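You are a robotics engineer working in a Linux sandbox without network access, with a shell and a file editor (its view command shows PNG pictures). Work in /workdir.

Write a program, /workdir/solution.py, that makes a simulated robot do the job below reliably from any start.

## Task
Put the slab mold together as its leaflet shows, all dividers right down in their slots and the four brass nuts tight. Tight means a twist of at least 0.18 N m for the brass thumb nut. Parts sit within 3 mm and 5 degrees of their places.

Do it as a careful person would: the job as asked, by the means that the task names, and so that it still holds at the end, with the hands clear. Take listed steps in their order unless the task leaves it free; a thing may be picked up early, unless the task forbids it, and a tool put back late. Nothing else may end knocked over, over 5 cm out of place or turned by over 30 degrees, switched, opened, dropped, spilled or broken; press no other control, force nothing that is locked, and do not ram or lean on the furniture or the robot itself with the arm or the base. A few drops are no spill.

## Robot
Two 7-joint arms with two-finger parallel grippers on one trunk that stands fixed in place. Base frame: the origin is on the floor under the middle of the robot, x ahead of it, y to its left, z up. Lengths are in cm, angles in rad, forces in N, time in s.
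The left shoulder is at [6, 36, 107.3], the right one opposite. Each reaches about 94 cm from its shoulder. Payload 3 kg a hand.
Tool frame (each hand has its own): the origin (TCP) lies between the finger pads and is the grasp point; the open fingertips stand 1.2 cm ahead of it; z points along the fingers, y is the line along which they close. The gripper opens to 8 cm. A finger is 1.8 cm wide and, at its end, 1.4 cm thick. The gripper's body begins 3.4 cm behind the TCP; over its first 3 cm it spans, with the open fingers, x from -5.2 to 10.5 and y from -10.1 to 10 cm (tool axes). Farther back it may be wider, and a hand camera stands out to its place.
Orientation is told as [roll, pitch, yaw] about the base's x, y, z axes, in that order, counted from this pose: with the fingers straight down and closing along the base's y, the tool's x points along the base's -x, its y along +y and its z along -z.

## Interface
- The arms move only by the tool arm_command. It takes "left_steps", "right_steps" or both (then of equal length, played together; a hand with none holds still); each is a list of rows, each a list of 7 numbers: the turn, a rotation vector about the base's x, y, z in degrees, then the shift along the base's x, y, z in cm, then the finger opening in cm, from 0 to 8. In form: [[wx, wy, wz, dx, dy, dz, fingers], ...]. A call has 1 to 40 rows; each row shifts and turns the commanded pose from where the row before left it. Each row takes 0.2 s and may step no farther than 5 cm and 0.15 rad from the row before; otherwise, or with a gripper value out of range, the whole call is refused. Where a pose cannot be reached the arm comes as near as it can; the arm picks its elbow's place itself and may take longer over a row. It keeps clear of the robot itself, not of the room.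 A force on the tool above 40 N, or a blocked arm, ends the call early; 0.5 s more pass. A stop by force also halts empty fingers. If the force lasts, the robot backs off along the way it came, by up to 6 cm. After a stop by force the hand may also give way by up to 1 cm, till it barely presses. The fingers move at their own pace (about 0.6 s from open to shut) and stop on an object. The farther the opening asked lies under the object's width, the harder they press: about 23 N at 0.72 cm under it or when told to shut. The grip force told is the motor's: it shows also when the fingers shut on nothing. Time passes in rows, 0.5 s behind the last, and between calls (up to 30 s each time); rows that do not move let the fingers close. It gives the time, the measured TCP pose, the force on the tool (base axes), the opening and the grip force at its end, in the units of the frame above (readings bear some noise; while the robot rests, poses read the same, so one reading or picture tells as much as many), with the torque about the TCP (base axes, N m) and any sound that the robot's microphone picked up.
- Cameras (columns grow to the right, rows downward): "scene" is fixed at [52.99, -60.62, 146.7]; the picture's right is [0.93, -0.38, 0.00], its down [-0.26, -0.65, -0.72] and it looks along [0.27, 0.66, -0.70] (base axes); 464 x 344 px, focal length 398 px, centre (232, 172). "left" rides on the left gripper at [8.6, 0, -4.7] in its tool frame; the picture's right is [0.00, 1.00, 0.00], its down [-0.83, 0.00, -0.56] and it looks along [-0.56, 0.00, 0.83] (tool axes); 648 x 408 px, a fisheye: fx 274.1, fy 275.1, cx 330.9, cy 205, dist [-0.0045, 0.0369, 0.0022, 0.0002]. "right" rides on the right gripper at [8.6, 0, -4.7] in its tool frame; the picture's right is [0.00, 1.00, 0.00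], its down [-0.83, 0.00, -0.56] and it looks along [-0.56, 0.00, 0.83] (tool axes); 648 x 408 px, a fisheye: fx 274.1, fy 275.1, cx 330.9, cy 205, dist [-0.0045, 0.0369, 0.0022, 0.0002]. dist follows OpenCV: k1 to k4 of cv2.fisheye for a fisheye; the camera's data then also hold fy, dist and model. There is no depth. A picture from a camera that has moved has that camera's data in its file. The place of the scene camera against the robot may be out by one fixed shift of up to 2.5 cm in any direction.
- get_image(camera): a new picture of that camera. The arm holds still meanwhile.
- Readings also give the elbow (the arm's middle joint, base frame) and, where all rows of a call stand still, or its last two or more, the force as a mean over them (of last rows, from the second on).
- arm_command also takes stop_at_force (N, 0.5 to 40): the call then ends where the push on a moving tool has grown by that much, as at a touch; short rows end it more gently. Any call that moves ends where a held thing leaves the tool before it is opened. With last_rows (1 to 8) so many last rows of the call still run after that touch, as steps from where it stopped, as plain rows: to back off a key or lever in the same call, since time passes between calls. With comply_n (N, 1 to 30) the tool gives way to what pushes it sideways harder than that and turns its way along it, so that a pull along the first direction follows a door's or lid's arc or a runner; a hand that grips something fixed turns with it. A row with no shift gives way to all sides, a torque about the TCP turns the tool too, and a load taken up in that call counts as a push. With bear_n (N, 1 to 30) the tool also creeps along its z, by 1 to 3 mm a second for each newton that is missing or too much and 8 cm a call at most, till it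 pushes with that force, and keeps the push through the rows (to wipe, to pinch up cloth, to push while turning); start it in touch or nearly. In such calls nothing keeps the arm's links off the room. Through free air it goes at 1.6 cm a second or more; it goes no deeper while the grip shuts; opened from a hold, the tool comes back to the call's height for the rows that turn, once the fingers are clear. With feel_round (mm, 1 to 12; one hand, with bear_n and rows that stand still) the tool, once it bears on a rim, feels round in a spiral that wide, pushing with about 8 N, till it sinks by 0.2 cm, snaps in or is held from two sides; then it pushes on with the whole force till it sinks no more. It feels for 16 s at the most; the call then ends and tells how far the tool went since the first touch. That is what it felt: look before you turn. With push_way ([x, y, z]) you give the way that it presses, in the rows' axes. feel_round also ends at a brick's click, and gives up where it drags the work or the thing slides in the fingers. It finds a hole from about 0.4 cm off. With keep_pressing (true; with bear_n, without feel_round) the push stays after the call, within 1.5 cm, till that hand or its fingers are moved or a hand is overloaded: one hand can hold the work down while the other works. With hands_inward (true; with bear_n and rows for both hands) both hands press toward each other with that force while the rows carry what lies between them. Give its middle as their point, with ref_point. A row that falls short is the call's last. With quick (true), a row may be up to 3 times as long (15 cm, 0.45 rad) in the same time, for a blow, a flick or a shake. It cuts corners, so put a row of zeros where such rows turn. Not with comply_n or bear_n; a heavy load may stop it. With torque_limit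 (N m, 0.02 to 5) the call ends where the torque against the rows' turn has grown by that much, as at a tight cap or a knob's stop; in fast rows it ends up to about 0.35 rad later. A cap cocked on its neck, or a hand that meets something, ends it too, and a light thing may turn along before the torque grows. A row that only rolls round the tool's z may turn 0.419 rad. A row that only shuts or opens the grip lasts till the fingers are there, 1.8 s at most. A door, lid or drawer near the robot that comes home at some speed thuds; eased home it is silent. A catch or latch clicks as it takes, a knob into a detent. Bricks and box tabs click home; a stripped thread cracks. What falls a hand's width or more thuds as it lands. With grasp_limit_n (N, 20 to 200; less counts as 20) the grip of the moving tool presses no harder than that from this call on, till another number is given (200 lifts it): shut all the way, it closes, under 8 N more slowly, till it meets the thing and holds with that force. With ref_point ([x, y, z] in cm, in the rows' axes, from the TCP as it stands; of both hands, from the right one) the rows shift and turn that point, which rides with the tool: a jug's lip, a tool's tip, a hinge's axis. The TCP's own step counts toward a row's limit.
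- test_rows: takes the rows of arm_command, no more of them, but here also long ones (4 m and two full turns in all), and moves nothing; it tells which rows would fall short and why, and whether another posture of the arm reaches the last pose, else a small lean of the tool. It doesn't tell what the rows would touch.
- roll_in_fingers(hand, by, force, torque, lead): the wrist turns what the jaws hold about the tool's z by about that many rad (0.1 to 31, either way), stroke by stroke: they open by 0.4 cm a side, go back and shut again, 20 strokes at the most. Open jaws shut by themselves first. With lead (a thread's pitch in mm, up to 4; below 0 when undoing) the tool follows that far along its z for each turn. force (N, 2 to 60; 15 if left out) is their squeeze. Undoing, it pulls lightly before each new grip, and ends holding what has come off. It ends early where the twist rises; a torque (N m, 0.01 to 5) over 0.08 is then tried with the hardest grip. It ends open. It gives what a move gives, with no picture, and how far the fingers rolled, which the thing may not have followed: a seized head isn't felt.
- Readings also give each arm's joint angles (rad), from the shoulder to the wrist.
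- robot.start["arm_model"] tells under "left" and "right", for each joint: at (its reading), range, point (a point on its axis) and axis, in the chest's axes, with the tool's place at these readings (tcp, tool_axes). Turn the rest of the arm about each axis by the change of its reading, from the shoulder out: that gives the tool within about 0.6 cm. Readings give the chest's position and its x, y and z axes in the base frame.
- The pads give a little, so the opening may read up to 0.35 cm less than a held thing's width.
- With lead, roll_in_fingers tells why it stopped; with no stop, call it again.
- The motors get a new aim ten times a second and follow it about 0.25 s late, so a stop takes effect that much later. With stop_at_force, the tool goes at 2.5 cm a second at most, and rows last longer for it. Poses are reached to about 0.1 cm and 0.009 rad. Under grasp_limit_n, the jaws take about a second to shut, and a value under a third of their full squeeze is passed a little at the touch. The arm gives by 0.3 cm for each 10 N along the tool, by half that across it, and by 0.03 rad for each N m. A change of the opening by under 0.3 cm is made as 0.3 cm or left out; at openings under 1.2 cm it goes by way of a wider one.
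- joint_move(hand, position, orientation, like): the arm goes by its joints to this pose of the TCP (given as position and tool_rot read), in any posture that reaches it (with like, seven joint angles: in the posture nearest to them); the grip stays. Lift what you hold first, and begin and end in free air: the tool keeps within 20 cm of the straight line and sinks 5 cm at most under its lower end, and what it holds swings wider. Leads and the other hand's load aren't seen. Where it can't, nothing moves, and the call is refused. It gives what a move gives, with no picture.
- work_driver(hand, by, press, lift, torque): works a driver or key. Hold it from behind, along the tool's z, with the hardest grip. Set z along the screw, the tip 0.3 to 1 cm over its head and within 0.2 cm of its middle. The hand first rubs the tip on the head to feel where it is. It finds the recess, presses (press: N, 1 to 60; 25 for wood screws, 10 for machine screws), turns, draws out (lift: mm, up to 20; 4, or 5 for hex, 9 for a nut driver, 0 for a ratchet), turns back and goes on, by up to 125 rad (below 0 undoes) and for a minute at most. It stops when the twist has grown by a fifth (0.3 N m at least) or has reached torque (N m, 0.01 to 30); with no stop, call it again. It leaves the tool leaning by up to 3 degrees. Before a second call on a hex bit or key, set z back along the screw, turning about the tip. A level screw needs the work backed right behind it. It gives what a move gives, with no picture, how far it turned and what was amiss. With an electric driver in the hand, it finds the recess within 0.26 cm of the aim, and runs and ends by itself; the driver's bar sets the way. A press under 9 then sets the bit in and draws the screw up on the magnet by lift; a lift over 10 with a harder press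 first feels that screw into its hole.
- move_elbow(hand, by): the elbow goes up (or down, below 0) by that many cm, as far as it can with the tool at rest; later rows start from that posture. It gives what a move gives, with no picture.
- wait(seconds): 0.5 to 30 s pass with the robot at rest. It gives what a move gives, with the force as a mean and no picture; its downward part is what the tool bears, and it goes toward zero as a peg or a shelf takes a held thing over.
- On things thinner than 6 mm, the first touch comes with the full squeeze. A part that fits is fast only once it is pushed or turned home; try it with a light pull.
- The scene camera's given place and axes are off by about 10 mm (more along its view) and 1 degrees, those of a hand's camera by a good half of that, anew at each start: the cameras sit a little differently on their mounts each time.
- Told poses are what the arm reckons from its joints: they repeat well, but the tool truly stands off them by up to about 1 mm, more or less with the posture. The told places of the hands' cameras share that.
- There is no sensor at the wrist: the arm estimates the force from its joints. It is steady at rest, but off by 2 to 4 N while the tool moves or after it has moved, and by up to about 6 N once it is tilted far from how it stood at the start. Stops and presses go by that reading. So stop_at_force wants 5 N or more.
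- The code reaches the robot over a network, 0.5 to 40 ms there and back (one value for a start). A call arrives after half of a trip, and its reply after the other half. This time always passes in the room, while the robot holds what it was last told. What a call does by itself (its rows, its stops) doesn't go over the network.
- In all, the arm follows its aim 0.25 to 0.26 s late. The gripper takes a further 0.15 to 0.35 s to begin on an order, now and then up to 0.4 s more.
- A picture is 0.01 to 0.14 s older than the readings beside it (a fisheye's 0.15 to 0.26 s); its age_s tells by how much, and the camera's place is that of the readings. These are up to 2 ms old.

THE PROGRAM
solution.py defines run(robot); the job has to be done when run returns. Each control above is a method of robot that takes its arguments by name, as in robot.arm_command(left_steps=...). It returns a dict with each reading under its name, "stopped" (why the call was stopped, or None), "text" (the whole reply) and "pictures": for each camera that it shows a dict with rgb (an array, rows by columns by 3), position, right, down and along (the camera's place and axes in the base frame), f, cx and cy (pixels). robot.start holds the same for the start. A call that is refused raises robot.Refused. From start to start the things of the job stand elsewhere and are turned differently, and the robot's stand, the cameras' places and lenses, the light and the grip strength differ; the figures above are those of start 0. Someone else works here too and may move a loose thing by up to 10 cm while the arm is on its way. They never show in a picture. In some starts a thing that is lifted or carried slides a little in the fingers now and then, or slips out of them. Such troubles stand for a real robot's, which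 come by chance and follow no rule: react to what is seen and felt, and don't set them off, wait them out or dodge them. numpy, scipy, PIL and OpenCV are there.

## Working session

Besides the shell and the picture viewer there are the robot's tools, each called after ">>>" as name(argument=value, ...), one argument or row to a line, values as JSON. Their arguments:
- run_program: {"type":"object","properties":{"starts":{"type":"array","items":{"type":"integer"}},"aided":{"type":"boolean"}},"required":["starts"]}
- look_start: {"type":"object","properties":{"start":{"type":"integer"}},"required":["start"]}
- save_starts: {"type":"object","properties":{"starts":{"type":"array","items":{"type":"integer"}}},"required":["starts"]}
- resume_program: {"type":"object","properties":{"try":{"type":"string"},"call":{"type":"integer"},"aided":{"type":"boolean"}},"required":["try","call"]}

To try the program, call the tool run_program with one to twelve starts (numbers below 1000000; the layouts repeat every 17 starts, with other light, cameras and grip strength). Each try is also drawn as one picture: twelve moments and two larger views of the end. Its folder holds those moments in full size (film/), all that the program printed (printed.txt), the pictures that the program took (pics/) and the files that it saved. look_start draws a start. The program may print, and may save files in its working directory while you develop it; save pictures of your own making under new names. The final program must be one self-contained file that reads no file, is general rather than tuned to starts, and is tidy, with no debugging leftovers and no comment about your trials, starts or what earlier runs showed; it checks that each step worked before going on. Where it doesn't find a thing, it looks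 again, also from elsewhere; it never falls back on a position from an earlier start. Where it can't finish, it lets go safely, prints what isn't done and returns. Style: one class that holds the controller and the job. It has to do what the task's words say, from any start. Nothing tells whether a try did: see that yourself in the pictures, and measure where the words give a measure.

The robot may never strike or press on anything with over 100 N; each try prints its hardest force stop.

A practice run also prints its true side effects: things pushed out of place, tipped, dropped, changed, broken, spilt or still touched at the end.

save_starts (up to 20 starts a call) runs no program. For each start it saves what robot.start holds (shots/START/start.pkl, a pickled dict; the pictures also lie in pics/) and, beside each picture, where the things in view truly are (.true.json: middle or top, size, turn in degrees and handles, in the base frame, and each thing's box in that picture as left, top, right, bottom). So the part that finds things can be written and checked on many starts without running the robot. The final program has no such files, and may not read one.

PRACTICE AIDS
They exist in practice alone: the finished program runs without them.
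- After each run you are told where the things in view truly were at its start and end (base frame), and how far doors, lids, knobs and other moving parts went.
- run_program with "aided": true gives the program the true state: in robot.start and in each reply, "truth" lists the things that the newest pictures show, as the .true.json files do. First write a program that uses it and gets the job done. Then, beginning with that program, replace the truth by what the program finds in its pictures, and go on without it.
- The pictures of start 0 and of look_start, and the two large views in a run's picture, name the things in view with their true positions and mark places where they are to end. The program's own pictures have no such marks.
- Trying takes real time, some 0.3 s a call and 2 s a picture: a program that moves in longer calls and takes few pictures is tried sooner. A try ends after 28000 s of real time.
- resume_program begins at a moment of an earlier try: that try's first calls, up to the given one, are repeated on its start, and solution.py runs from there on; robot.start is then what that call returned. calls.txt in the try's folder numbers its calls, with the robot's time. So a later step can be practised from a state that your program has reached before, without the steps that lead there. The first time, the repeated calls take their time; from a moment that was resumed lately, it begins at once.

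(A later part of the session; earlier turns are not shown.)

```bash
cd /workdir && wc -l src/*.py dev/*.py && cat src/a_head.py
```

```text
   242 src/a_head.py
   211 src/b_see.py
   151 src/c_find.py
   159 src/d_move.py
   286 src/e_job.py
    23 dev/basic.py
    15 dev/build.py
    16 dev/c1.py
    23 dev/eng.py
   157 dev/eng2.py
    42 dev/g1.py
    43 dev/g2.py
    43 dev/g3.py
    21 dev/g4.py
    25 dev/lay.py
    16 dev/lib.py
    10 dev/mont.py
    28 dev/off.py
  1049 dev/sol.py
    23 dev/t_find.py
    23 dev/t_plan.py
    86 dev/tail.py
  2692 total
"""Puts the slab mold together: long walls, short walls, long dividers, cross dividers, nuts.

Each part is a small model of boxes and cylinders. Its pose comes from fitting the model's edges to the pictures
of the hand cameras, which are first calibrated on the mold's base. Lengths are in cm, angles in rad, and poses
are 4 x 4 matrices. A part's frame has its origin under its middle, x along its length, and its grooves on -y.
"""
from itertools import product
from types import SimpleNamespace as Record

import cv2
import numpy as np
from scipy import ndimage
from scipy.spatial.transform import Rotation

SIDE = {'left': 1, 'right': -1}
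DOWN = np.diag([-1., 1, -1, 1])
HALF_TURN = np.diag([-1., -1, 1, 1])
AREA = (54, 104, -38, 66)
ARM, WRIST, WRIST_OFFSET = 71.9, 20.7, 8.8
TRAVEL = 14.5

TABLE, WHITE, BROWN, BLUE, YELLOW, BRASS, STEEL, WOOD, DARK, HAND, ANY = range(11)
TOP_COLOUR = np.array([(140, 145, 145), (225, 220, 205), (140, 95, 75), (70, 110, 155), (190, 155, 55),
                       (210, 175, 70), (150, 150, 150), (150, 110, 65), (30, 20, 16), (90, 90, 90)], float)
SIDE_COLOUR = TOP_COLOUR * np.array([1, .62, .55, .55, .6, .6, .8, .6, 1, 1])[:, None]

PLATE, WALL, STUD_TOP, NUT = 2.2, 4., 7.5, 1.4
STUD_X, STUD_Y, SHORT_X, BLUE_Y, YELLOW_X = 11.25, 6.9, 9.6, 2.05, (-5.49, -1.83, 1.83, 5.49)
HOLDER_FLOOR, HOLDER_PITCH = .6, 3.28
COUNT = {'long': 2, 'short': 2, 'blue': 2, 'yellow': 4, 'nut': 4}
NAME = {'long': 'long wall', 'short': 'short wall', 'blue': 'long divider', 'yellow': 'cross divider', 'nut': 'nut'}

# How far a pose may be off before a fit: along, across, up, roll, pitch, yaw.
ON_TABLE = (.5, .5, .05, .02, .005, .05)
IN_HAND = (.4, .05, .4, .01, .08, .01)
IN_MOLD = (.15, .15, .2, .02, .02, .015)
BASE_SPREAD = (.3, .3, .03, .001, .001, .02)

inv, norm = np.linalg.inv, np.linalg.norm


def pose(shift=(0, 0, 0), turn=(0, 0, 0)):
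    frame = np.eye(4)
    frame[:3, :3], frame[:3, 3] = Rotation.from_rotvec(turn).as_matrix(), shift
    return frame


def level(x, y, z, yaw=0.):
    return pose((x, y, z), (0, 0, yaw))


def raised(frame, height):
    return pose((0, 0, height)) @ frame


def tool(place, yaw, lean=0.):
    """A tool pose with the fingers down; a positive lean lifts the camera."""
    return level(*place, yaw) @ pose(turn=(0, lean, 0)) @ DOWN


def apply(frame, points):
    return np.asarray(points) @ frame[:3, :3].T + frame[:3, 3]


def twist(frame):
    return np.r_[frame[:3, 3], Rotation.from_matrix(frame[:3, :3]).as_rotvec()]


def heading(frame):
    return np.arctan2(frame[1, 0], frame[0, 0])


def ramp(value, start, end):
    return np.clip((value - start) / (end - start), 0, 1)


def link(frame, spread=None):
    """A pose that a fit may change, with the spread (3 shifts, 3 turns) of the belief in it; None is fixed."""
    return Record(frame=frame.copy(), spread=spread)


def product_of(links):
    frame = np.eye(4)
    for item in links:
        frame = frame @ item.frame
    return frame


def comb(length, y0, y1, z0, z1, cuts):
    """The boxes that are left of a bar after the cuts, each given as (middle, width)."""
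    ends = [-length / 2] + [e for x, w in sorted(cuts) for e in (x - w / 2, x + w / 2)] + [length / 2]
    return [((a, y0, z0), (b, y1, z1)) for a, b in zip(ends[::2], ends[1::2])]


def solid(material, boxes, posts=(), holes=()):
    """A shape of boxes and upright posts (x, y, radius, foot, top, material), with points along its edges."""
    boxes = np.array(boxes, float).reshape(-1, 2, 3)
    points, tangents = [], []
    for (low, high), axis, a, b in product(boxes, range(3), (0, 1), (0, 1)):
        across, count = [k for k in range(3) if k != axis], max(1, round((high - low)[axis] / .15))
        line = np.tile(low, (count, 1))
        line[:, across] += (high - low)[across] * (a, b)
        line[:, axis] += (np.arange(count) + .5) * (high - low)[axis] / count
        beside = [line[:, None] + np.dot(d, np.eye(3)[across]) for d in product((-.01, .01), repeat=2)]
        filled = sum(((p > boxes[:, 0]) & (p < boxes[:, 1])).all(2).any(1) for p in beside)
        points.append(line[filled % 2 == 1])
        tangents.append(np.tile(np.eye(3)[axis], (len(points[-1]), 1)))
    for x, y, radius, z in [(*ring[:3], z) for ring in (*posts, *holes) for z in ring[3:5]]:
        angle = np.linspace(0, 2 * np.pi, int(radius * 52), endpoint=False)
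        points.append(np.c_[x + radius * np.cos(angle), y + radius * np.sin(angle), z + 0 * angle])
        tangents.append(np.c_[-np.sin(angle), np.cos(angle), 0 * angle])
    points = np.vstack(points)
    return Record(material=material, boxes=boxes, posts=posts, holes=holes, points=points,
                  tangents=np.vstack(tangents), bounds=np.array([points.min(0), points.max(0)]))


def mold_shapes():
    narrow, pair = [(x, .45) for x in YELLOW_X], [(-BLUE_Y, .45), (BLUE_Y, .45)]
    wide, tab = [(-SHORT_X, 1.35), (SHORT_X, 1.35)], [((-1.3, -.15, WALL), (1.3, .15, 5.9))]
    studs = [(a * STUD_X, b * STUD_Y, .3, PLATE, STUD_TOP, STEEL) for a in (-1, 1) for b in (-1, 1)]
    return {
        'base': solid(WHITE, [((-13, -8.6, 0), (13, 8.6, PLATE))], studs),
        'long': solid(BROWN, [((-12.2, -.3, 0), (12.2, .88, WALL))] + comb(24.4, -.88, -.3, 0, WALL, narrow + wide),
                      holes=[(a * STUD_X, 0, .37, 0, WALL) for a in (-1, 1)]),
        'short': solid(BROWN, [((-6.5, -.1, 0), (6.5, .58, WALL))] + comb(13, -.58, -.1, 0, WALL, pair)),
        'blue': solid(BLUE, [((-9.4, -.15, 0), (9.4, .15, 1.9))] + comb(18.8, -.15, .15, 1.9, WALL, narrow) + tab),
        'yellow': solid(YELLOW, [((-6.5, -.15, 2), (6.5, .15, WALL))] + comb(13, -.15, .15, 0, 2, pair) + tab),
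        'nut': solid(BRASS, [], [(0, 0, 1.28, 0, NUT, BRASS)], [(0, 0, .31, 0, NUT)]),
        'holder': solid(WOOD, [((-5.6, -9.5, 0), (5.6, 9.5, HOLDER_FLOOR))]
                        + [((x - .8, -9.5, HOLDER_FLOOR), (x + .8, 9.5, 1.8)) for x in (-4, 4)])}


def gripper_boxes(width, extra=0.):
    """The gripper at an opening as boxes in the tool frame, each grown by the extra."""
    boxes = [((-1.3, -10.2, -5), (1.3, 10.2, -3.4)), ((-3, -10.2, -10), (3, 10.2, -4.2)),
             ((-5.2, -1.5, -8.2), (0, 1.5, -4.3)), ((0, -1.5, -12), (10.5, 1.5, -5.4)),
             ((7.6, -1.5, -8), (9.6, 1.5, -4.7)), ((-5, -5, -28), (5, 5, -10))]
    for side, (y0, y1, z0, z1) in product((-1, 1), ((0, 1.4, -.6, 1.2), (.1, 1.9, -1.4, -.6), (.3, 2.6, -3.4, -1.4))):
        near, far = sorted(side * (width / 2 + np.array([y0, y1])))
        boxes.append(((-.9, near, z0), (.9, far, z1)))
    return np.array(boxes) + np.array([[-extra], [extra]])


def box_distance(points, boxes):
    """The signed distance from each point to the nearest box."""
    gap = abs(points[:, None] - boxes.mean(1)) - (boxes[:, 1] - boxes[:, 0]) / 2
    return (norm(np.maximum(gap, 0), axis=2) + np.minimum(gap.max(2), 0)).min(1)


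def slab_hits(origin, directions, boxes):
    """Where rays enter each box, where they leave it, and where they enter its three slabs."""
    scale = 1 / np.where(abs(directions) < 1e-9, 1e-9, directions)[:, None]
    first, second = (boxes[:, 0] - origin) * scale, (boxes[:, 1] - origin) * scale
    entries = np.minimum(first, second)
    return entries.max(2), np.maximum(first, second).min(2), entries


def shape_hits(shape, origin, directions):
    """The depth, the normal and the material at which rays in the shape's frame meet it."""
    rows = np.arange(len(directions))
    depth, normal = np.full(len(rows), np.inf), np.zeros((len(rows), 3))
    material = np.full(len(rows), shape.material)
    if len(shape.boxes):
        enter, leave, entries = slab_hits(origin, directions, shape.boxes)
        enter = np.where((enter < leave) & (enter > 0), enter, np.inf)
        depth, axis = enter.min(1), entries[rows, enter.argmin(1)].argmax(1)
        normal[rows, axis] = -np.sign(directions[rows, axis])
    for x, y, radius, foot, top, skin in shape.posts:
        offset, flat, rise = origin[:2] - (x, y), directions[:, :2], directions[:, 2] + 1e-12
        square, half = (flat ** 2).sum(1) + 1e-12, flat @ offset
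        root = np.sqrt(np.maximum(half ** 2 - square * (offset @ offset - radius ** 2), 0))
        caps, mantle = np.sort([(foot - origin[2]) / rise, (top - origin[2]) / rise], 0), (-half - root) / square
        enter = np.maximum(caps[0], mantle)
        hit = (enter < np.minimum(caps[1], (root - half) / square)) & (enter > 0) & (enter < depth)
        outward = np.where((caps[0] > mantle)[:, None], np.outer(-np.sign(rise), (0, 0, 1)),
                           np.c_[(offset + enter[:, None] * flat) / radius, 0 * rise])
        depth[hit], normal[hit], material[hit] = enter[hit], outward[hit], skin
    spot = origin + np.where(np.isfinite(depth), depth, 0)[:, None] * directions
    for x, y, radius, _, _ in shape.holes:
        material[(norm(spot[:, :2] - (x, y), axis=1) < radius) & (abs(normal[:, 2]) > .5)] = DARK
    if shape.material == BROWN:
        material[((spot > shape.bounds[0] + .01) & (spot < shape.bounds[1] - .01)).all(1)] = DARK
    return depth, normal, material


def cast(origin, directions, scene, table):
    """Follows rays into a list of (shape, pose); gives their depth, the index met, its material and its colour."""
    depth = np.where(directions[:, 2] < -1e-3, (table - .02 - origin[2]) / np.minimum(directions[:, 2], -1e-3), 1e4)
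    index, material, facing = np.full(len(depth), -1), np.full(len(depth), TABLE), np.ones(len(depth))
    for k, (shape, frame) in enumerate(scene):
        start, ways = (origin - frame[:3, 3]) @ frame[:3, :3], directions @ frame[:3, :3]
        enter, leave, _ = slab_hits(start, ways, shape.bounds[None])
        near = np.flatnonzero((enter[:, 0] < np.minimum(leave[:, 0], depth)) & (leave[:, 0] > 0))
        if len(near):
            reach, normal, skin = shape_hits(shape, start, ways[near])
            hit = reach < depth[near]
            rays = near[hit]
            depth[rays], index[rays], material[rays] = reach[hit], k, skin[hit]
            facing[rays] = normal[hit] @ frame[2, :3]
    facing = facing.clip(0, 1)[:, None]
    return depth, index, material, TOP_COLOUR[material] * facing + SIDE_COLOUR[material] * (1 - facing)


def fisheye(lens, angle):
    return angle * np.polyval([*lens.dist[::-1], 1], angle ** 2)


def project(lens, points):
    """The pixels of points given in the camera's frame."""
    radius = np.hypot(points[..., 0], points[..., 1]) + 1e-12
    scale = fisheye(lens, np.arctan2(radius, points[..., 2]).clip(0, 1.6)) / radius
    return lens.centre + lens.focal * points[..., :2] * scale[..., None]


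def rays_of(lens, pixels):
    """The unit directions of pixels in the camera's frame."""
    flat, angles = (pixels - lens.centre) / lens.focal, np.linspace(0, 1.6, 400)
    radius = norm(flat, axis=-1, keepdims=True) + 1e-12
    angle = np.interp(radius, fisheye(lens, angles), angles)
    return np.concatenate([np.sin(angle) * flat / radius, np.cos(angle)], -1)


def in_picture(lens, pixels):
    return ((pixels > 5) & (pixels < lens.size - 6)).all(-1) & (norm((pixels - lens.centre) / lens.focal, axis=-1) < 1.1)


def colour_classes(image):
    """How much each pixel of a balanced picture looks like each material, from 0 to 255."""
    smooth = cv2.GaussianBlur(image, (0, 0), .8)
    log = np.log(smooth + 6)
    red, blue = log[..., 0] - log[..., 1], log[..., 2] - log[..., 1]
    tint, hue, light = np.hypot(red, blue), np.degrees(np.arctan2(-blue, red)), smooth.mean(2) / 144
    classes = {ANY: np.maximum(ramp(tint, .1, .16), ramp(light, 1.2, 1.35)),
               WHITE: ramp(tint, .24, .18) * ramp(light, 1.12, 1.3),
               BROWN: ramp(tint, .14, .22) * ramp(hue, 5, 15) * ramp(hue, 52, 44),
               BLUE: ramp(-red, .08, .14) * ramp(blue - red, .05, .15),
               YELLOW: ramp(tint, .3, .5) * ramp(hue, 62, 70) * ramp(hue, 110, 100),
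               WOOD: ramp(tint, .2, .3) * ramp(hue, 30, 40) * ramp(hue, 80, 70)}
    classes[BRASS] = np.maximum(classes[YELLOW], ramp(light, 1.15, 1.35) * ramp(abs(hue - 85), 35, 25))
    return {material: np.uint8(255 * share) for material, share in classes.items()}
```

```bash
cd /workdir && cat src/b_see.py src/c_find.py
```

```text
class MoldBuilder:
    """The controller and the job."""

    def __init__(self, robot):
        self.robot, self.reading = robot, robot.start
        self.shapes, self.things, self.base = mold_shapes(), [], None
        self.table, self.clutter, self.ground = 74., np.zeros((0, 3)), None
        chest = np.array(self.reading['chest position'])
        self.shoulder = {hand: chest + robot.start['arm_model'][hand]['point'][0] for hand in SIDE}
        self.aim = {hand: self.tool_pose(hand) for hand in SIDE}
        self.opening = {hand: 8. for hand in SIDE}
        self.parked, self.view, self.searches = set(), None, 0
        self.balance = {hand: np.ones(3, np.float32) for hand in SIDE}
        self.lens, self.mount = {}, {}
        for hand in SIDE:
            shot, camera = robot.start['pictures'][hand], np.eye(4)
            camera[:3, :3] = Rotation.from_matrix(np.c_[shot['right'], shot['down'], shot['along']]).as_matrix()
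            camera[:3, 3] = shot['position']
            self.mount[hand] = link(inv(self.aim[hand]) @ camera)
            self.lens[hand] = Record(centre=np.array([shot['cx'], shot['cy']]), dist=np.array(shot['dist']),
                                     focal=np.array([shot['f'], shot['fy']]), size=np.array(shot['rgb'].shape[1::-1]))

    # ------------------------------------------------------------------ things and their poses

    def tool_pose(self, hand):
        turn = Rotation.from_euler('xyz', self.reading[hand + '_tool_rot']).as_rotvec()
        return pose(self.reading[hand + '_position'], turn) @ DOWN

    def thing(self, kind, frame):
        """A thing rides on the table (carrier None), on the base, or in a hand (carrier is the hand's name)."""
        return Record(kind=kind, shape=self.shapes[kind], link=link(frame, ON_TABLE), carrier=None, slot=None)

    def chain(self, thing, view=None):
        if thing.carrier is None:
            return [thing.link]
        if thing.carrier is self.base:
            return [self.base.link, thing.link]
        return (view.arms[thing.carrier] if view else [link(self.tool_pose(thing.carrier))]) + [thing.link]

    def where(self, thing, view=None):
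        return product_of(self.chain(thing, view))

    def camera_chain(self, view):
        return view.arms[view.hand] + [self.mount[view.hand]]

    def camera(self, view):
        return product_of(self.camera_chain(view))

    def scene(self, view, things):
        """The things, and after them both grippers, as they stood for this picture."""
        return ([(thing.shape, self.where(thing, view)) for thing in things]
                + [(view.grippers[hand], product_of(view.arms[hand])) for hand in SIDE])

    # ------------------------------------------------------------------ pictures

    def look(self, *hands):
        """Takes a picture with each of these hands once the arms have come to rest."""
        self.reading = self.robot.wait(seconds=.7)
        for hand in hands:
            self.aim[hand] = self.aim[hand] @ pose(*.2 * twist(inv(self.aim[hand]) @ self.tool_pose(hand)).reshape(2, 3))
        arms = {hand: [link(self.tool_pose(hand)), link(np.eye(4), [.05] * 3 + [.0015] * 3)] for hand in SIDE}
        grippers = {}
        for hand in SIDE:
            boxes = gripper_boxes(self.reading[hand + '_grip_width'], .15)
            boxes = boxes if len(hands) > 1 or hand not in hands else np.delete(boxes, (3, 4), 0)
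            grippers[hand] = Record(material=HAND, boxes=boxes, posts=(), holes=(),
                                    bounds=np.array([boxes[:, 0].min(0), boxes[:, 1].max(0)]))
        views = []
        for hand in hands:
            raw = self.robot.get_image(camera=hand)['pictures'][hand]['rgb'].astype(np.float32)
            view = Record(hand=hand, lens=self.lens[hand], arms=arms, grippers=grippers)
            self.balance_colours(view, raw)
            view.image = raw * self.balance[hand]
            view.classes = colour_classes(view.image)
            views.append(view)
        return views

    def visible(self, view, points, things=()):
        """The pixels of points, and whether each is in the picture and hidden by neither a thing nor a gripper."""
        camera = self.camera(view)
        pixels = project(view.lens, apply(inv(camera), points))
        seen = in_picture(view.lens, pixels)
        ways = points[seen] - camera[:3, 3]
        distance = norm(ways, axis=1)
        seen[seen] = cast(camera[:3, 3], ways / distance[:, None], self.scene(view, things), 0)[0] > distance - .06
        return pixels, seen

    def balance_colours(self, view, raw):
        """Sets the camera's colour gains so that the bare table takes on its usual colour."""
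        points = np.array(list(product(np.arange(59., 95), np.arange(-27., 44), [self.table])))
        pixels, seen = self.visible(view, points, self.things)
        column, row = pixels[seen].round().astype(int).T
        log = np.log(raw[row, column] + 4)
        log = log[(np.ptp(log, axis=1) < .25) & (log.mean(1) > 3.8)]
        if len(log) > 40:
            usual = np.percentile(log, 40, axis=0)
            for _ in range(3):
                usual = np.median(log[np.argsort(np.ptp(log - usual, axis=1) + .3 * abs((log - usual).mean(1)))
                                      [:len(log) // 2]], 0)
            self.balance[view.hand] = np.float32(TOP_COLOUR[TABLE] / (np.exp(usual) - 4))

    # ------------------------------------------------------------------ fitting edges

    def expected_edges(self, view, scene, index, spacing):
        """The points on one shape's edges that should show in the picture, with the colour step across each."""
        (shape, frame), camera = scene[index], self.camera(view)
        eye, local = camera[:3, 3], inv(camera) @ frame
        points, tangents = [shape.points], [shape.tangents]
        for x, y, radius, foot, top, _ in shape.posts:
            away, z = inv(local)[:2, 3] - (x, y), np.arange(foot + .075, top, .15)
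            for side in (-1, 1) if norm(away) > 1.05 * radius else ():
                angle = np.arctan2(away[1], away[0]) + side * np.arccos(radius / norm(away))
                points.append(np.c_[x + radius * np.cos(angle) + 0 * z, y + radius * np.sin(angle) + 0 * z, z])
                tangents.append(np.tile((0, 0, 1.), (len(z), 1)))
        points, tangents = np.vstack(points), np.vstack(tangents)
        pixels = project(view.lens, apply(local, points))
        along = (project(view.lens, apply(local, points + .01 * tangents)) - pixels) * 15
        keep = in_picture(view.lens, pixels) & (np.arange(len(points)) * .618034 % 1 < norm(along, axis=1) / spacing)
        ways = apply(frame, points[keep]) - eye
        distance = norm(ways, axis=1)
        keep[keep] = cast(eye, ways / distance[:, None], scene, self.table)[0] > distance - .06
        points, tangents, pixels, along = points[keep], tangents[keep], pixels[keep], along[keep]
        along /= norm(along, axis=1, keepdims=True)
        across = along[:, ::-1] * (1, -1)
        probes = pixels[:, None] + across[:, None] * np.array([-1.6, -.4, .4, 1.6, -3, 3])[:, None]
        _, met, material, colour = cast(eye, rays_of(view.lens, probes).reshape(-1, 3) @ camera[:3, :3].T, scene,
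                                        self.table)
        met, material, colour = met.reshape(-1, 6), material.reshape(-1, 6), colour.reshape(-1, 6, 3)
        step = colour[:, 2] - colour[:, 1]
        size = norm(step, axis=1)
        uneven = norm(colour[:, 0] - colour[:, 1], axis=1) + norm(colour[:, 3] - colour[:, 2], axis=1)
        keep = (size > 20) & (uneven < .35 * size) & (material != HAND).all(1) & (met[:, 1:3] == index).any(1)
        return Record(points=points[keep], pixels=pixels[keep], along=along[keep], across=across[keep],
                      step=step[keep], lengthwise=abs(tangents[keep, 0]) > .999)

    @staticmethod
    def measure_edges(view, edges, search):
        """Finds each expected edge within so many pixels; sets where it was found and how much that counts."""
        shifts, rows = np.arange(-search - 2, search + 2.01, .5), np.arange(len(edges.pixels))
        spots = (edges.pixels[:, None, None] + edges.across[:, None, None] * shifts[:, None, None]
                 + edges.along[:, None, None] * np.array([[-.8], [.8]])).reshape(len(rows), -1, 2)
        profile = cv2.remap(view.image, np.float32(spots), None, cv2.INTER_CUBIC).reshape(len(rows), -1, 2, 3).mean(2)
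        size = norm(edges.step, axis=1, keepdims=True)
        slope = 2 * ndimage.gaussian_filter1d((profile * (edges.step / size)[:, None]).sum(2), 1.3, order=1)
        peaks = slope * (slope == ndimage.maximum_filter1d(slope, 3)) * (abs(shifts) <= search)
        best = (np.minimum(peaks, .3 * size) * np.exp(-.5 * (shifts / search) ** 2)).argmax(1).clip(3, len(shifts) - 4)
        edges.weight = ramp(peaks[rows, best] - np.maximum(3, .05 * size[:, 0]), 0, 10)
        light = ndimage.gaussian_filter1d((profile.clip(0) / 255) ** 2.2, 1.3, axis=1, order=1)
        slope = (light * light[rows, best][:, None]).sum(2)
        for _ in range(2):
            best = best - 1 + np.argmax([slope[rows, best + k] for k in (-1, 0, 1)], 0)
        before, peak, after = (slope[rows, best + k] for k in (-1, 0, 1))
        shift = shifts[best] + .25 * ((before - after) / np.minimum(before - 2 * peak + after, -1e-14)).clip(-1, 1)
        edges.found = edges.pixels + edges.across * shift[:, None]

    def edge_equations(self, edges, columns):
        """Sets the edges' misses in pixels and gives their derivatives by the links that have columns."""
        view, chain = edges.view, self.chain(edges.thing, edges.view)
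        to_camera, world = inv(self.camera(view)), apply(product_of(chain), edges.points)
        pixels = project(view.lens, apply(to_camera, world[:, None] + np.r_[[[0, 0, 0]], np.eye(3) * 1e-3]))
        edges.miss = ((edges.found - pixels[:, 0]) * edges.across).sum(1)
        gradient = ((pixels[:, 1:] - pixels[:, :1]) * edges.across[:, None]).sum(2) * 1e3
        slopes = np.zeros((len(world), 6 * len(columns)))
        for sign, links in ((1, chain), (-1, self.camera_chain(view))):
            for k, item in enumerate(links):
                if id(item) in columns:
                    frame, first = product_of(links[:k + 1]), columns[id(item)]
                    local = gradient @ frame[:3, :3]
                    slopes[:, first:first + 6] += sign * np.c_[local, np.cross(apply(inv(frame), world), local)]
        return slopes

    def fit(self, views, things, searches=(6, 3, 2)):
        """Fits the things' poses to the pictures, searching ever nearer; sets how well each one matches."""
        present = things + [other for other in self.things if all(other is not thing for thing in things)]
        links = [item for view in views for item in self.camera_chain(view)]
        links += [item for view in views for thing in things for item in self.chain(thing, view)]
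        free = list({id(item): item for item in links if item.spread is not None}.values())
        columns, priors = {id(item): 6 * k for k, item in enumerate(free)}, [inv(item.frame) for item in free]
        stiffness = np.concatenate([item.spread for item in free]) ** -2.
        for search in searches:
            measured = []
            for view in views:
                scene = self.scene(view, present)
                for index, thing in enumerate(things):
                    edges = self.expected_edges(view, scene, index, max(1.5, search / 2))
                    if len(edges.points):
                        edges.view, edges.thing = view, thing
                        self.measure_edges(view, edges, search)
                        measured.append(edges)
            for round_ in range(4):
                matrix = np.diag(stiffness)
                pull = -stiffness * np.concatenate([twist(prior @ item.frame) for prior, item in zip(priors, free)])
                for edges in measured:
                    slopes = self.edge_equations(edges, columns)
                    weight = edges.weight / (1 + (edges.miss / max(.4, search / (2 + round_))) ** 2) / .36
                    matrix += slopes.T @ (slopes * weight[:, None])
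                    pull += slopes.T @ (weight * edges.miss)
                for item, change in zip(free, np.linalg.solve(matrix, pull).reshape(-1, 2, 3)):
                    item.frame = item.frame @ pose(*change)
        for thing in things:
            self.rate(thing, [edges for edges in measured if edges.thing is thing])
        return measured

    def rate(self, thing, measured):
        """Sets the number of a thing's edge points in view, the share that match, and the matches less the misses."""
        good = np.concatenate([[]] + [(abs(edges.miss) < 1) & (edges.weight > .2) for edges in measured])
        lengthwise = np.concatenate([[]] + [edges.lengthwise for edges in measured]) > 0
        thing.shown, thing.support = len(good), 2 * good.sum() - len(good)
        thing.match = min((good[part].sum() + 2) / (part.sum() + 4) for part in (lengthwise, ~lengthwise)
                          if part.sum() >= len(good) / 50)

    # ------------------------------------------------------------------ finding things

    def render(self, views):
        """Notes for each picture which material the known things and the grippers put at each pixel."""
        for view in views:
            camera, (width, height) = self.camera(view), view.lens.size
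            pixels = np.mgrid[:height:2, :width:2][::-1].transpose(1, 2, 0) + .5
            scene = self.scene(view, self.things)
            met = cast(camera[:3, 3], rays_of(view.lens, pixels).reshape(-1, 3) @ camera[:3, :3].T, scene, self.table)[1]
            materials = np.uint8([shape.material for shape, _ in scene] + [TABLE])[met].reshape(pixels.shape[:2])
            view.known = cv2.resize(materials, (width, height), interpolation=cv2.INTER_NEAREST)

    def evidence(self, views, material, heights, cell):
        """For points over the table: in what share of the pictures they show a material that nothing explains."""
        axes = np.arange(*AREA[:2], cell), np.arange(*AREA[2:], cell), self.table + np.array(heights)
        points = np.stack(np.meshgrid(*axes, indexing='ij'), -1)
        total, count = np.zeros(points.shape[:3]), np.zeros(points.shape[:3])
        for view in views:
            camera = self.camera(view)
            explained = view.known != TABLE if material == ANY else np.isin(view.known, (material, HAND))
            explained = cv2.dilate(np.uint8(explained), np.ones((7, 7), np.uint8)) > 0
            steep = (camera[2, 3] - points[..., 2]) / norm(points - camera[:3, 3], axis=-1)
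            used = steep > .45
            pixels = project(view.lens, apply(inv(camera), points[used]))
            column, row = pixels.clip(0, view.lens.size - 1).round().astype(int).T
            weight = steep[used] ** 4 * in_picture(view.lens, pixels) * ~explained[row, column]
            total[used] += weight * view.classes[material][row, column] / 255
            count[used] += weight
        return total / (count + .03), points

    @staticmethod
    def footprints(chart, cell, length, width, rim):
        """The places (score, x, y, yaw) at which a rectangle stands out from its rim in a map, the best first."""
        half = int((np.hypot(length, width) / 2 + rim) / cell) + 2
        x, y = np.mgrid[-half:half + 1, -half:half + 1] * cell
        best, best_yaw = np.full(chart.shape, -1.), np.zeros(chart.shape)
        for yaw in np.arange(0, np.pi, .04 if length > width else 4):
            along, across = x * np.cos(yaw) + y * np.sin(yaw), y * np.cos(yaw) - x * np.sin(yaw)
            beyond = np.maximum(abs(along) - length / 2, abs(across) - width / 2)
            inside, around = ramp(beyond, cell / 2, -cell / 2), (beyond > cell) & (beyond < rim + cell)
            ends = around & (abs(along) > length / 2) & (abs(across) < max(width / 2, cell))
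            kernel = inside / inside.sum() - .6 * around / around.sum() - .15 * ends / ends.sum()
            score = cv2.filter2D(chart, -1, kernel, borderType=cv2.BORDER_CONSTANT)
            best_yaw[score > best], best = yaw, np.maximum(score, best)
        peaks = np.argwhere((best == ndimage.maximum_filter(best, int(2.5 / cell))) & (best > .25))
        return sorted(((best[i, j], AREA[0] + i * cell, AREA[2] + j * cell, best_yaw[i, j]) for i, j in peaks),
                      reverse=True)

    def nearest_views(self, views, place, count):
        def cost(view):
            return norm(self.camera(view)[:3, 3] - place) + 100 * (not self.visible(view, place[None])[1][0])
        return sorted(views, key=cost)[:count]

    def coloured(self, views, thing):
        """The share of a thing's faces that show its colour, and how many of their points are in view."""
        others, low, high = [other for other in self.things if other is not thing], *thing.shape.bounds
        points = np.array(list(product(*[np.linspace(a, b, int((b - a) / .5) + 3)[1:-1] for a, b in zip(low, high)])))
        points = points[box_distance(points, thing.shape.boxes) < -.1] if len(thing.shape.boxes) else points
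        shares = []
        for view in views:
            pixels, seen = self.visible(view, apply(self.where(thing, view), points), others)
            column, row = pixels[seen].round().astype(int).T
            shares.extend(view.classes[thing.shape.material][row, column] / 255)
        return (np.sum(shares) + 3) / (len(shares) + 3), len(shares)

    def overlaps(self, thing):
        """Whether the thing reaches well into one that is already known."""
        points = apply(self.where(thing), thing.shape.bounds.mean(0) + np.outer(
            np.linspace(-.4, .4, 9), (np.ptp(thing.shape.bounds[:, 0]), 0, 0)))
        return any((box_distance(apply(inv(self.where(other)), points), other.shape.bounds[None]) < .2).mean() > .3
                   for other in self.things if other.kind not in ('base', 'holder') and thing.kind != 'holder')

    def missing(self):
        return [kind for kind, count in COUNT.items() if sum(thing.kind == kind for thing in self.things) < count]

    def find_base(self, views):
        self.render(views)
        chart = self.evidence(views, WHITE, [PLATE], .5)[0][..., 0]
        for _, x, y, yaw in self.footprints(chart, .5, 26, 17.2, 2)[:1]:
            return level(x, y, self.table, yaw)
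        raise RuntimeError('the base is not to be seen')

    def calibrate(self, views):
        """Fits the base, the table's height and both cameras' mounts to the pictures."""
        base = self.base
        views = [view for view in views if norm(self.camera(view)[:2, 3] - base.link.frame[:2, 3]) < 26]
        for mount in self.mount.values():
            mount.spread = (.6, .6, 1.5, .01, .01, .01)
        for height, searches in ((.01, (14, 9, 5, 3)), (.5, (8, 5, 3, 2)), (.5, (3, 2))):
            base.link.spread = (1, 1, height, .001, .001, .1)
            for view in views:
                view.arms[view.hand][1].frame = np.eye(4)
            self.fit(views, [base], searches)
        for mount in self.mount.values():
            mount.spread = None
        self.table, base.link.spread = base.link.frame[2, 3], BASE_SPREAD
        if base.match < .55:
            raise RuntimeError('the cameras could not be calibrated on the base')

    def best_fit(self, guesses, views):
        """Fits rival guesses for one thing to the nearest pictures and gives the one that they bear out best."""
        views = self.nearest_views(views, guesses[0].link.frame[:3, 3], 6)
        for guess in guesses:
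            self.fit(views, [guess], (8, 5, 3, 2))
        best = max(guesses, key=lambda guess: guess.support)
        best.colour = self.coloured(views, best)[0]
        return best

    def find_parts(self, views):
        """Adds the missing parts that these pictures show standing on the table or in the holder."""
        added = []
        for kind in self.missing():
            self.render(views)
            length, width, height = np.ptp(self.shapes[kind].bounds, axis=0)
            foot, top = HOLDER_FLOOR * (kind in ('blue', 'yellow')), min(height, WALL)
            chart = self.evidence(views, self.shapes[kind].material, foot + top * np.array([.5, .9]), .25)[0].mean(2)
            size, fitted = (2.3, 2.3) if kind == 'nut' else (length, width), []
            for _, x, y, yaw in self.footprints(chart, .25, *size, 1.)[:25 if kind == 'nut' else 6]:
                guesses = [self.thing(kind, level(x, y, self.table + foot, yaw + turn))
                           for turn in (0, np.pi)[:1 + (kind in ('long', 'short'))]]
                if not self.overlaps(guesses[0]):
                    fitted.append(self.best_fit(guesses, views))
            for part in sorted(fitted, key=lambda part: -part.match * part.colour):
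                if kind in self.missing() and part.match > .25 and part.colour > .4 and not self.overlaps(part):
                    self.things.append(part)
                    added.append(part)
        self.find_holder(views, [part for part in added if part.kind in ('blue', 'yellow')])
        for part in added:
            self.best_fit([part], views)
            if part.match < .4 or part.colour < .6:
                self.forget(part)

    def find_holder(self, views, dividers):
        """The holder lies under the dividers that stand; it is tried with each of its slots at the first of them."""
        if dividers and not any(thing.kind == 'holder' for thing in self.things):
            under = level(*dividers[0].link.frame[:2, 3], self.table, heading(dividers[0].link.frame))
            guesses = [self.thing('holder', under @ pose((0, (k - 2.5) * HOLDER_PITCH, 0))) for k in range(6)]
            holder = self.best_fit(guesses, views)
            if holder.colour > .4:
                self.things.append(holder)

    def forget(self, thing):
        self.things = [other for other in self.things if other is not thing]

    def map_clutter(self, views):
        """Notes the outside of everything else that stands on the table, as points."""
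        self.render(views)
        share, points = self.evidence(views, ANY, (.7, 1.7, 2.7, 3.7, 4.7, 6, 8, 11, 14), 1.)
        filled = np.logical_and.accumulate(share > .75, axis=2)
        self.clutter = points[filled & ~ndimage.binary_erosion(filled)]
```

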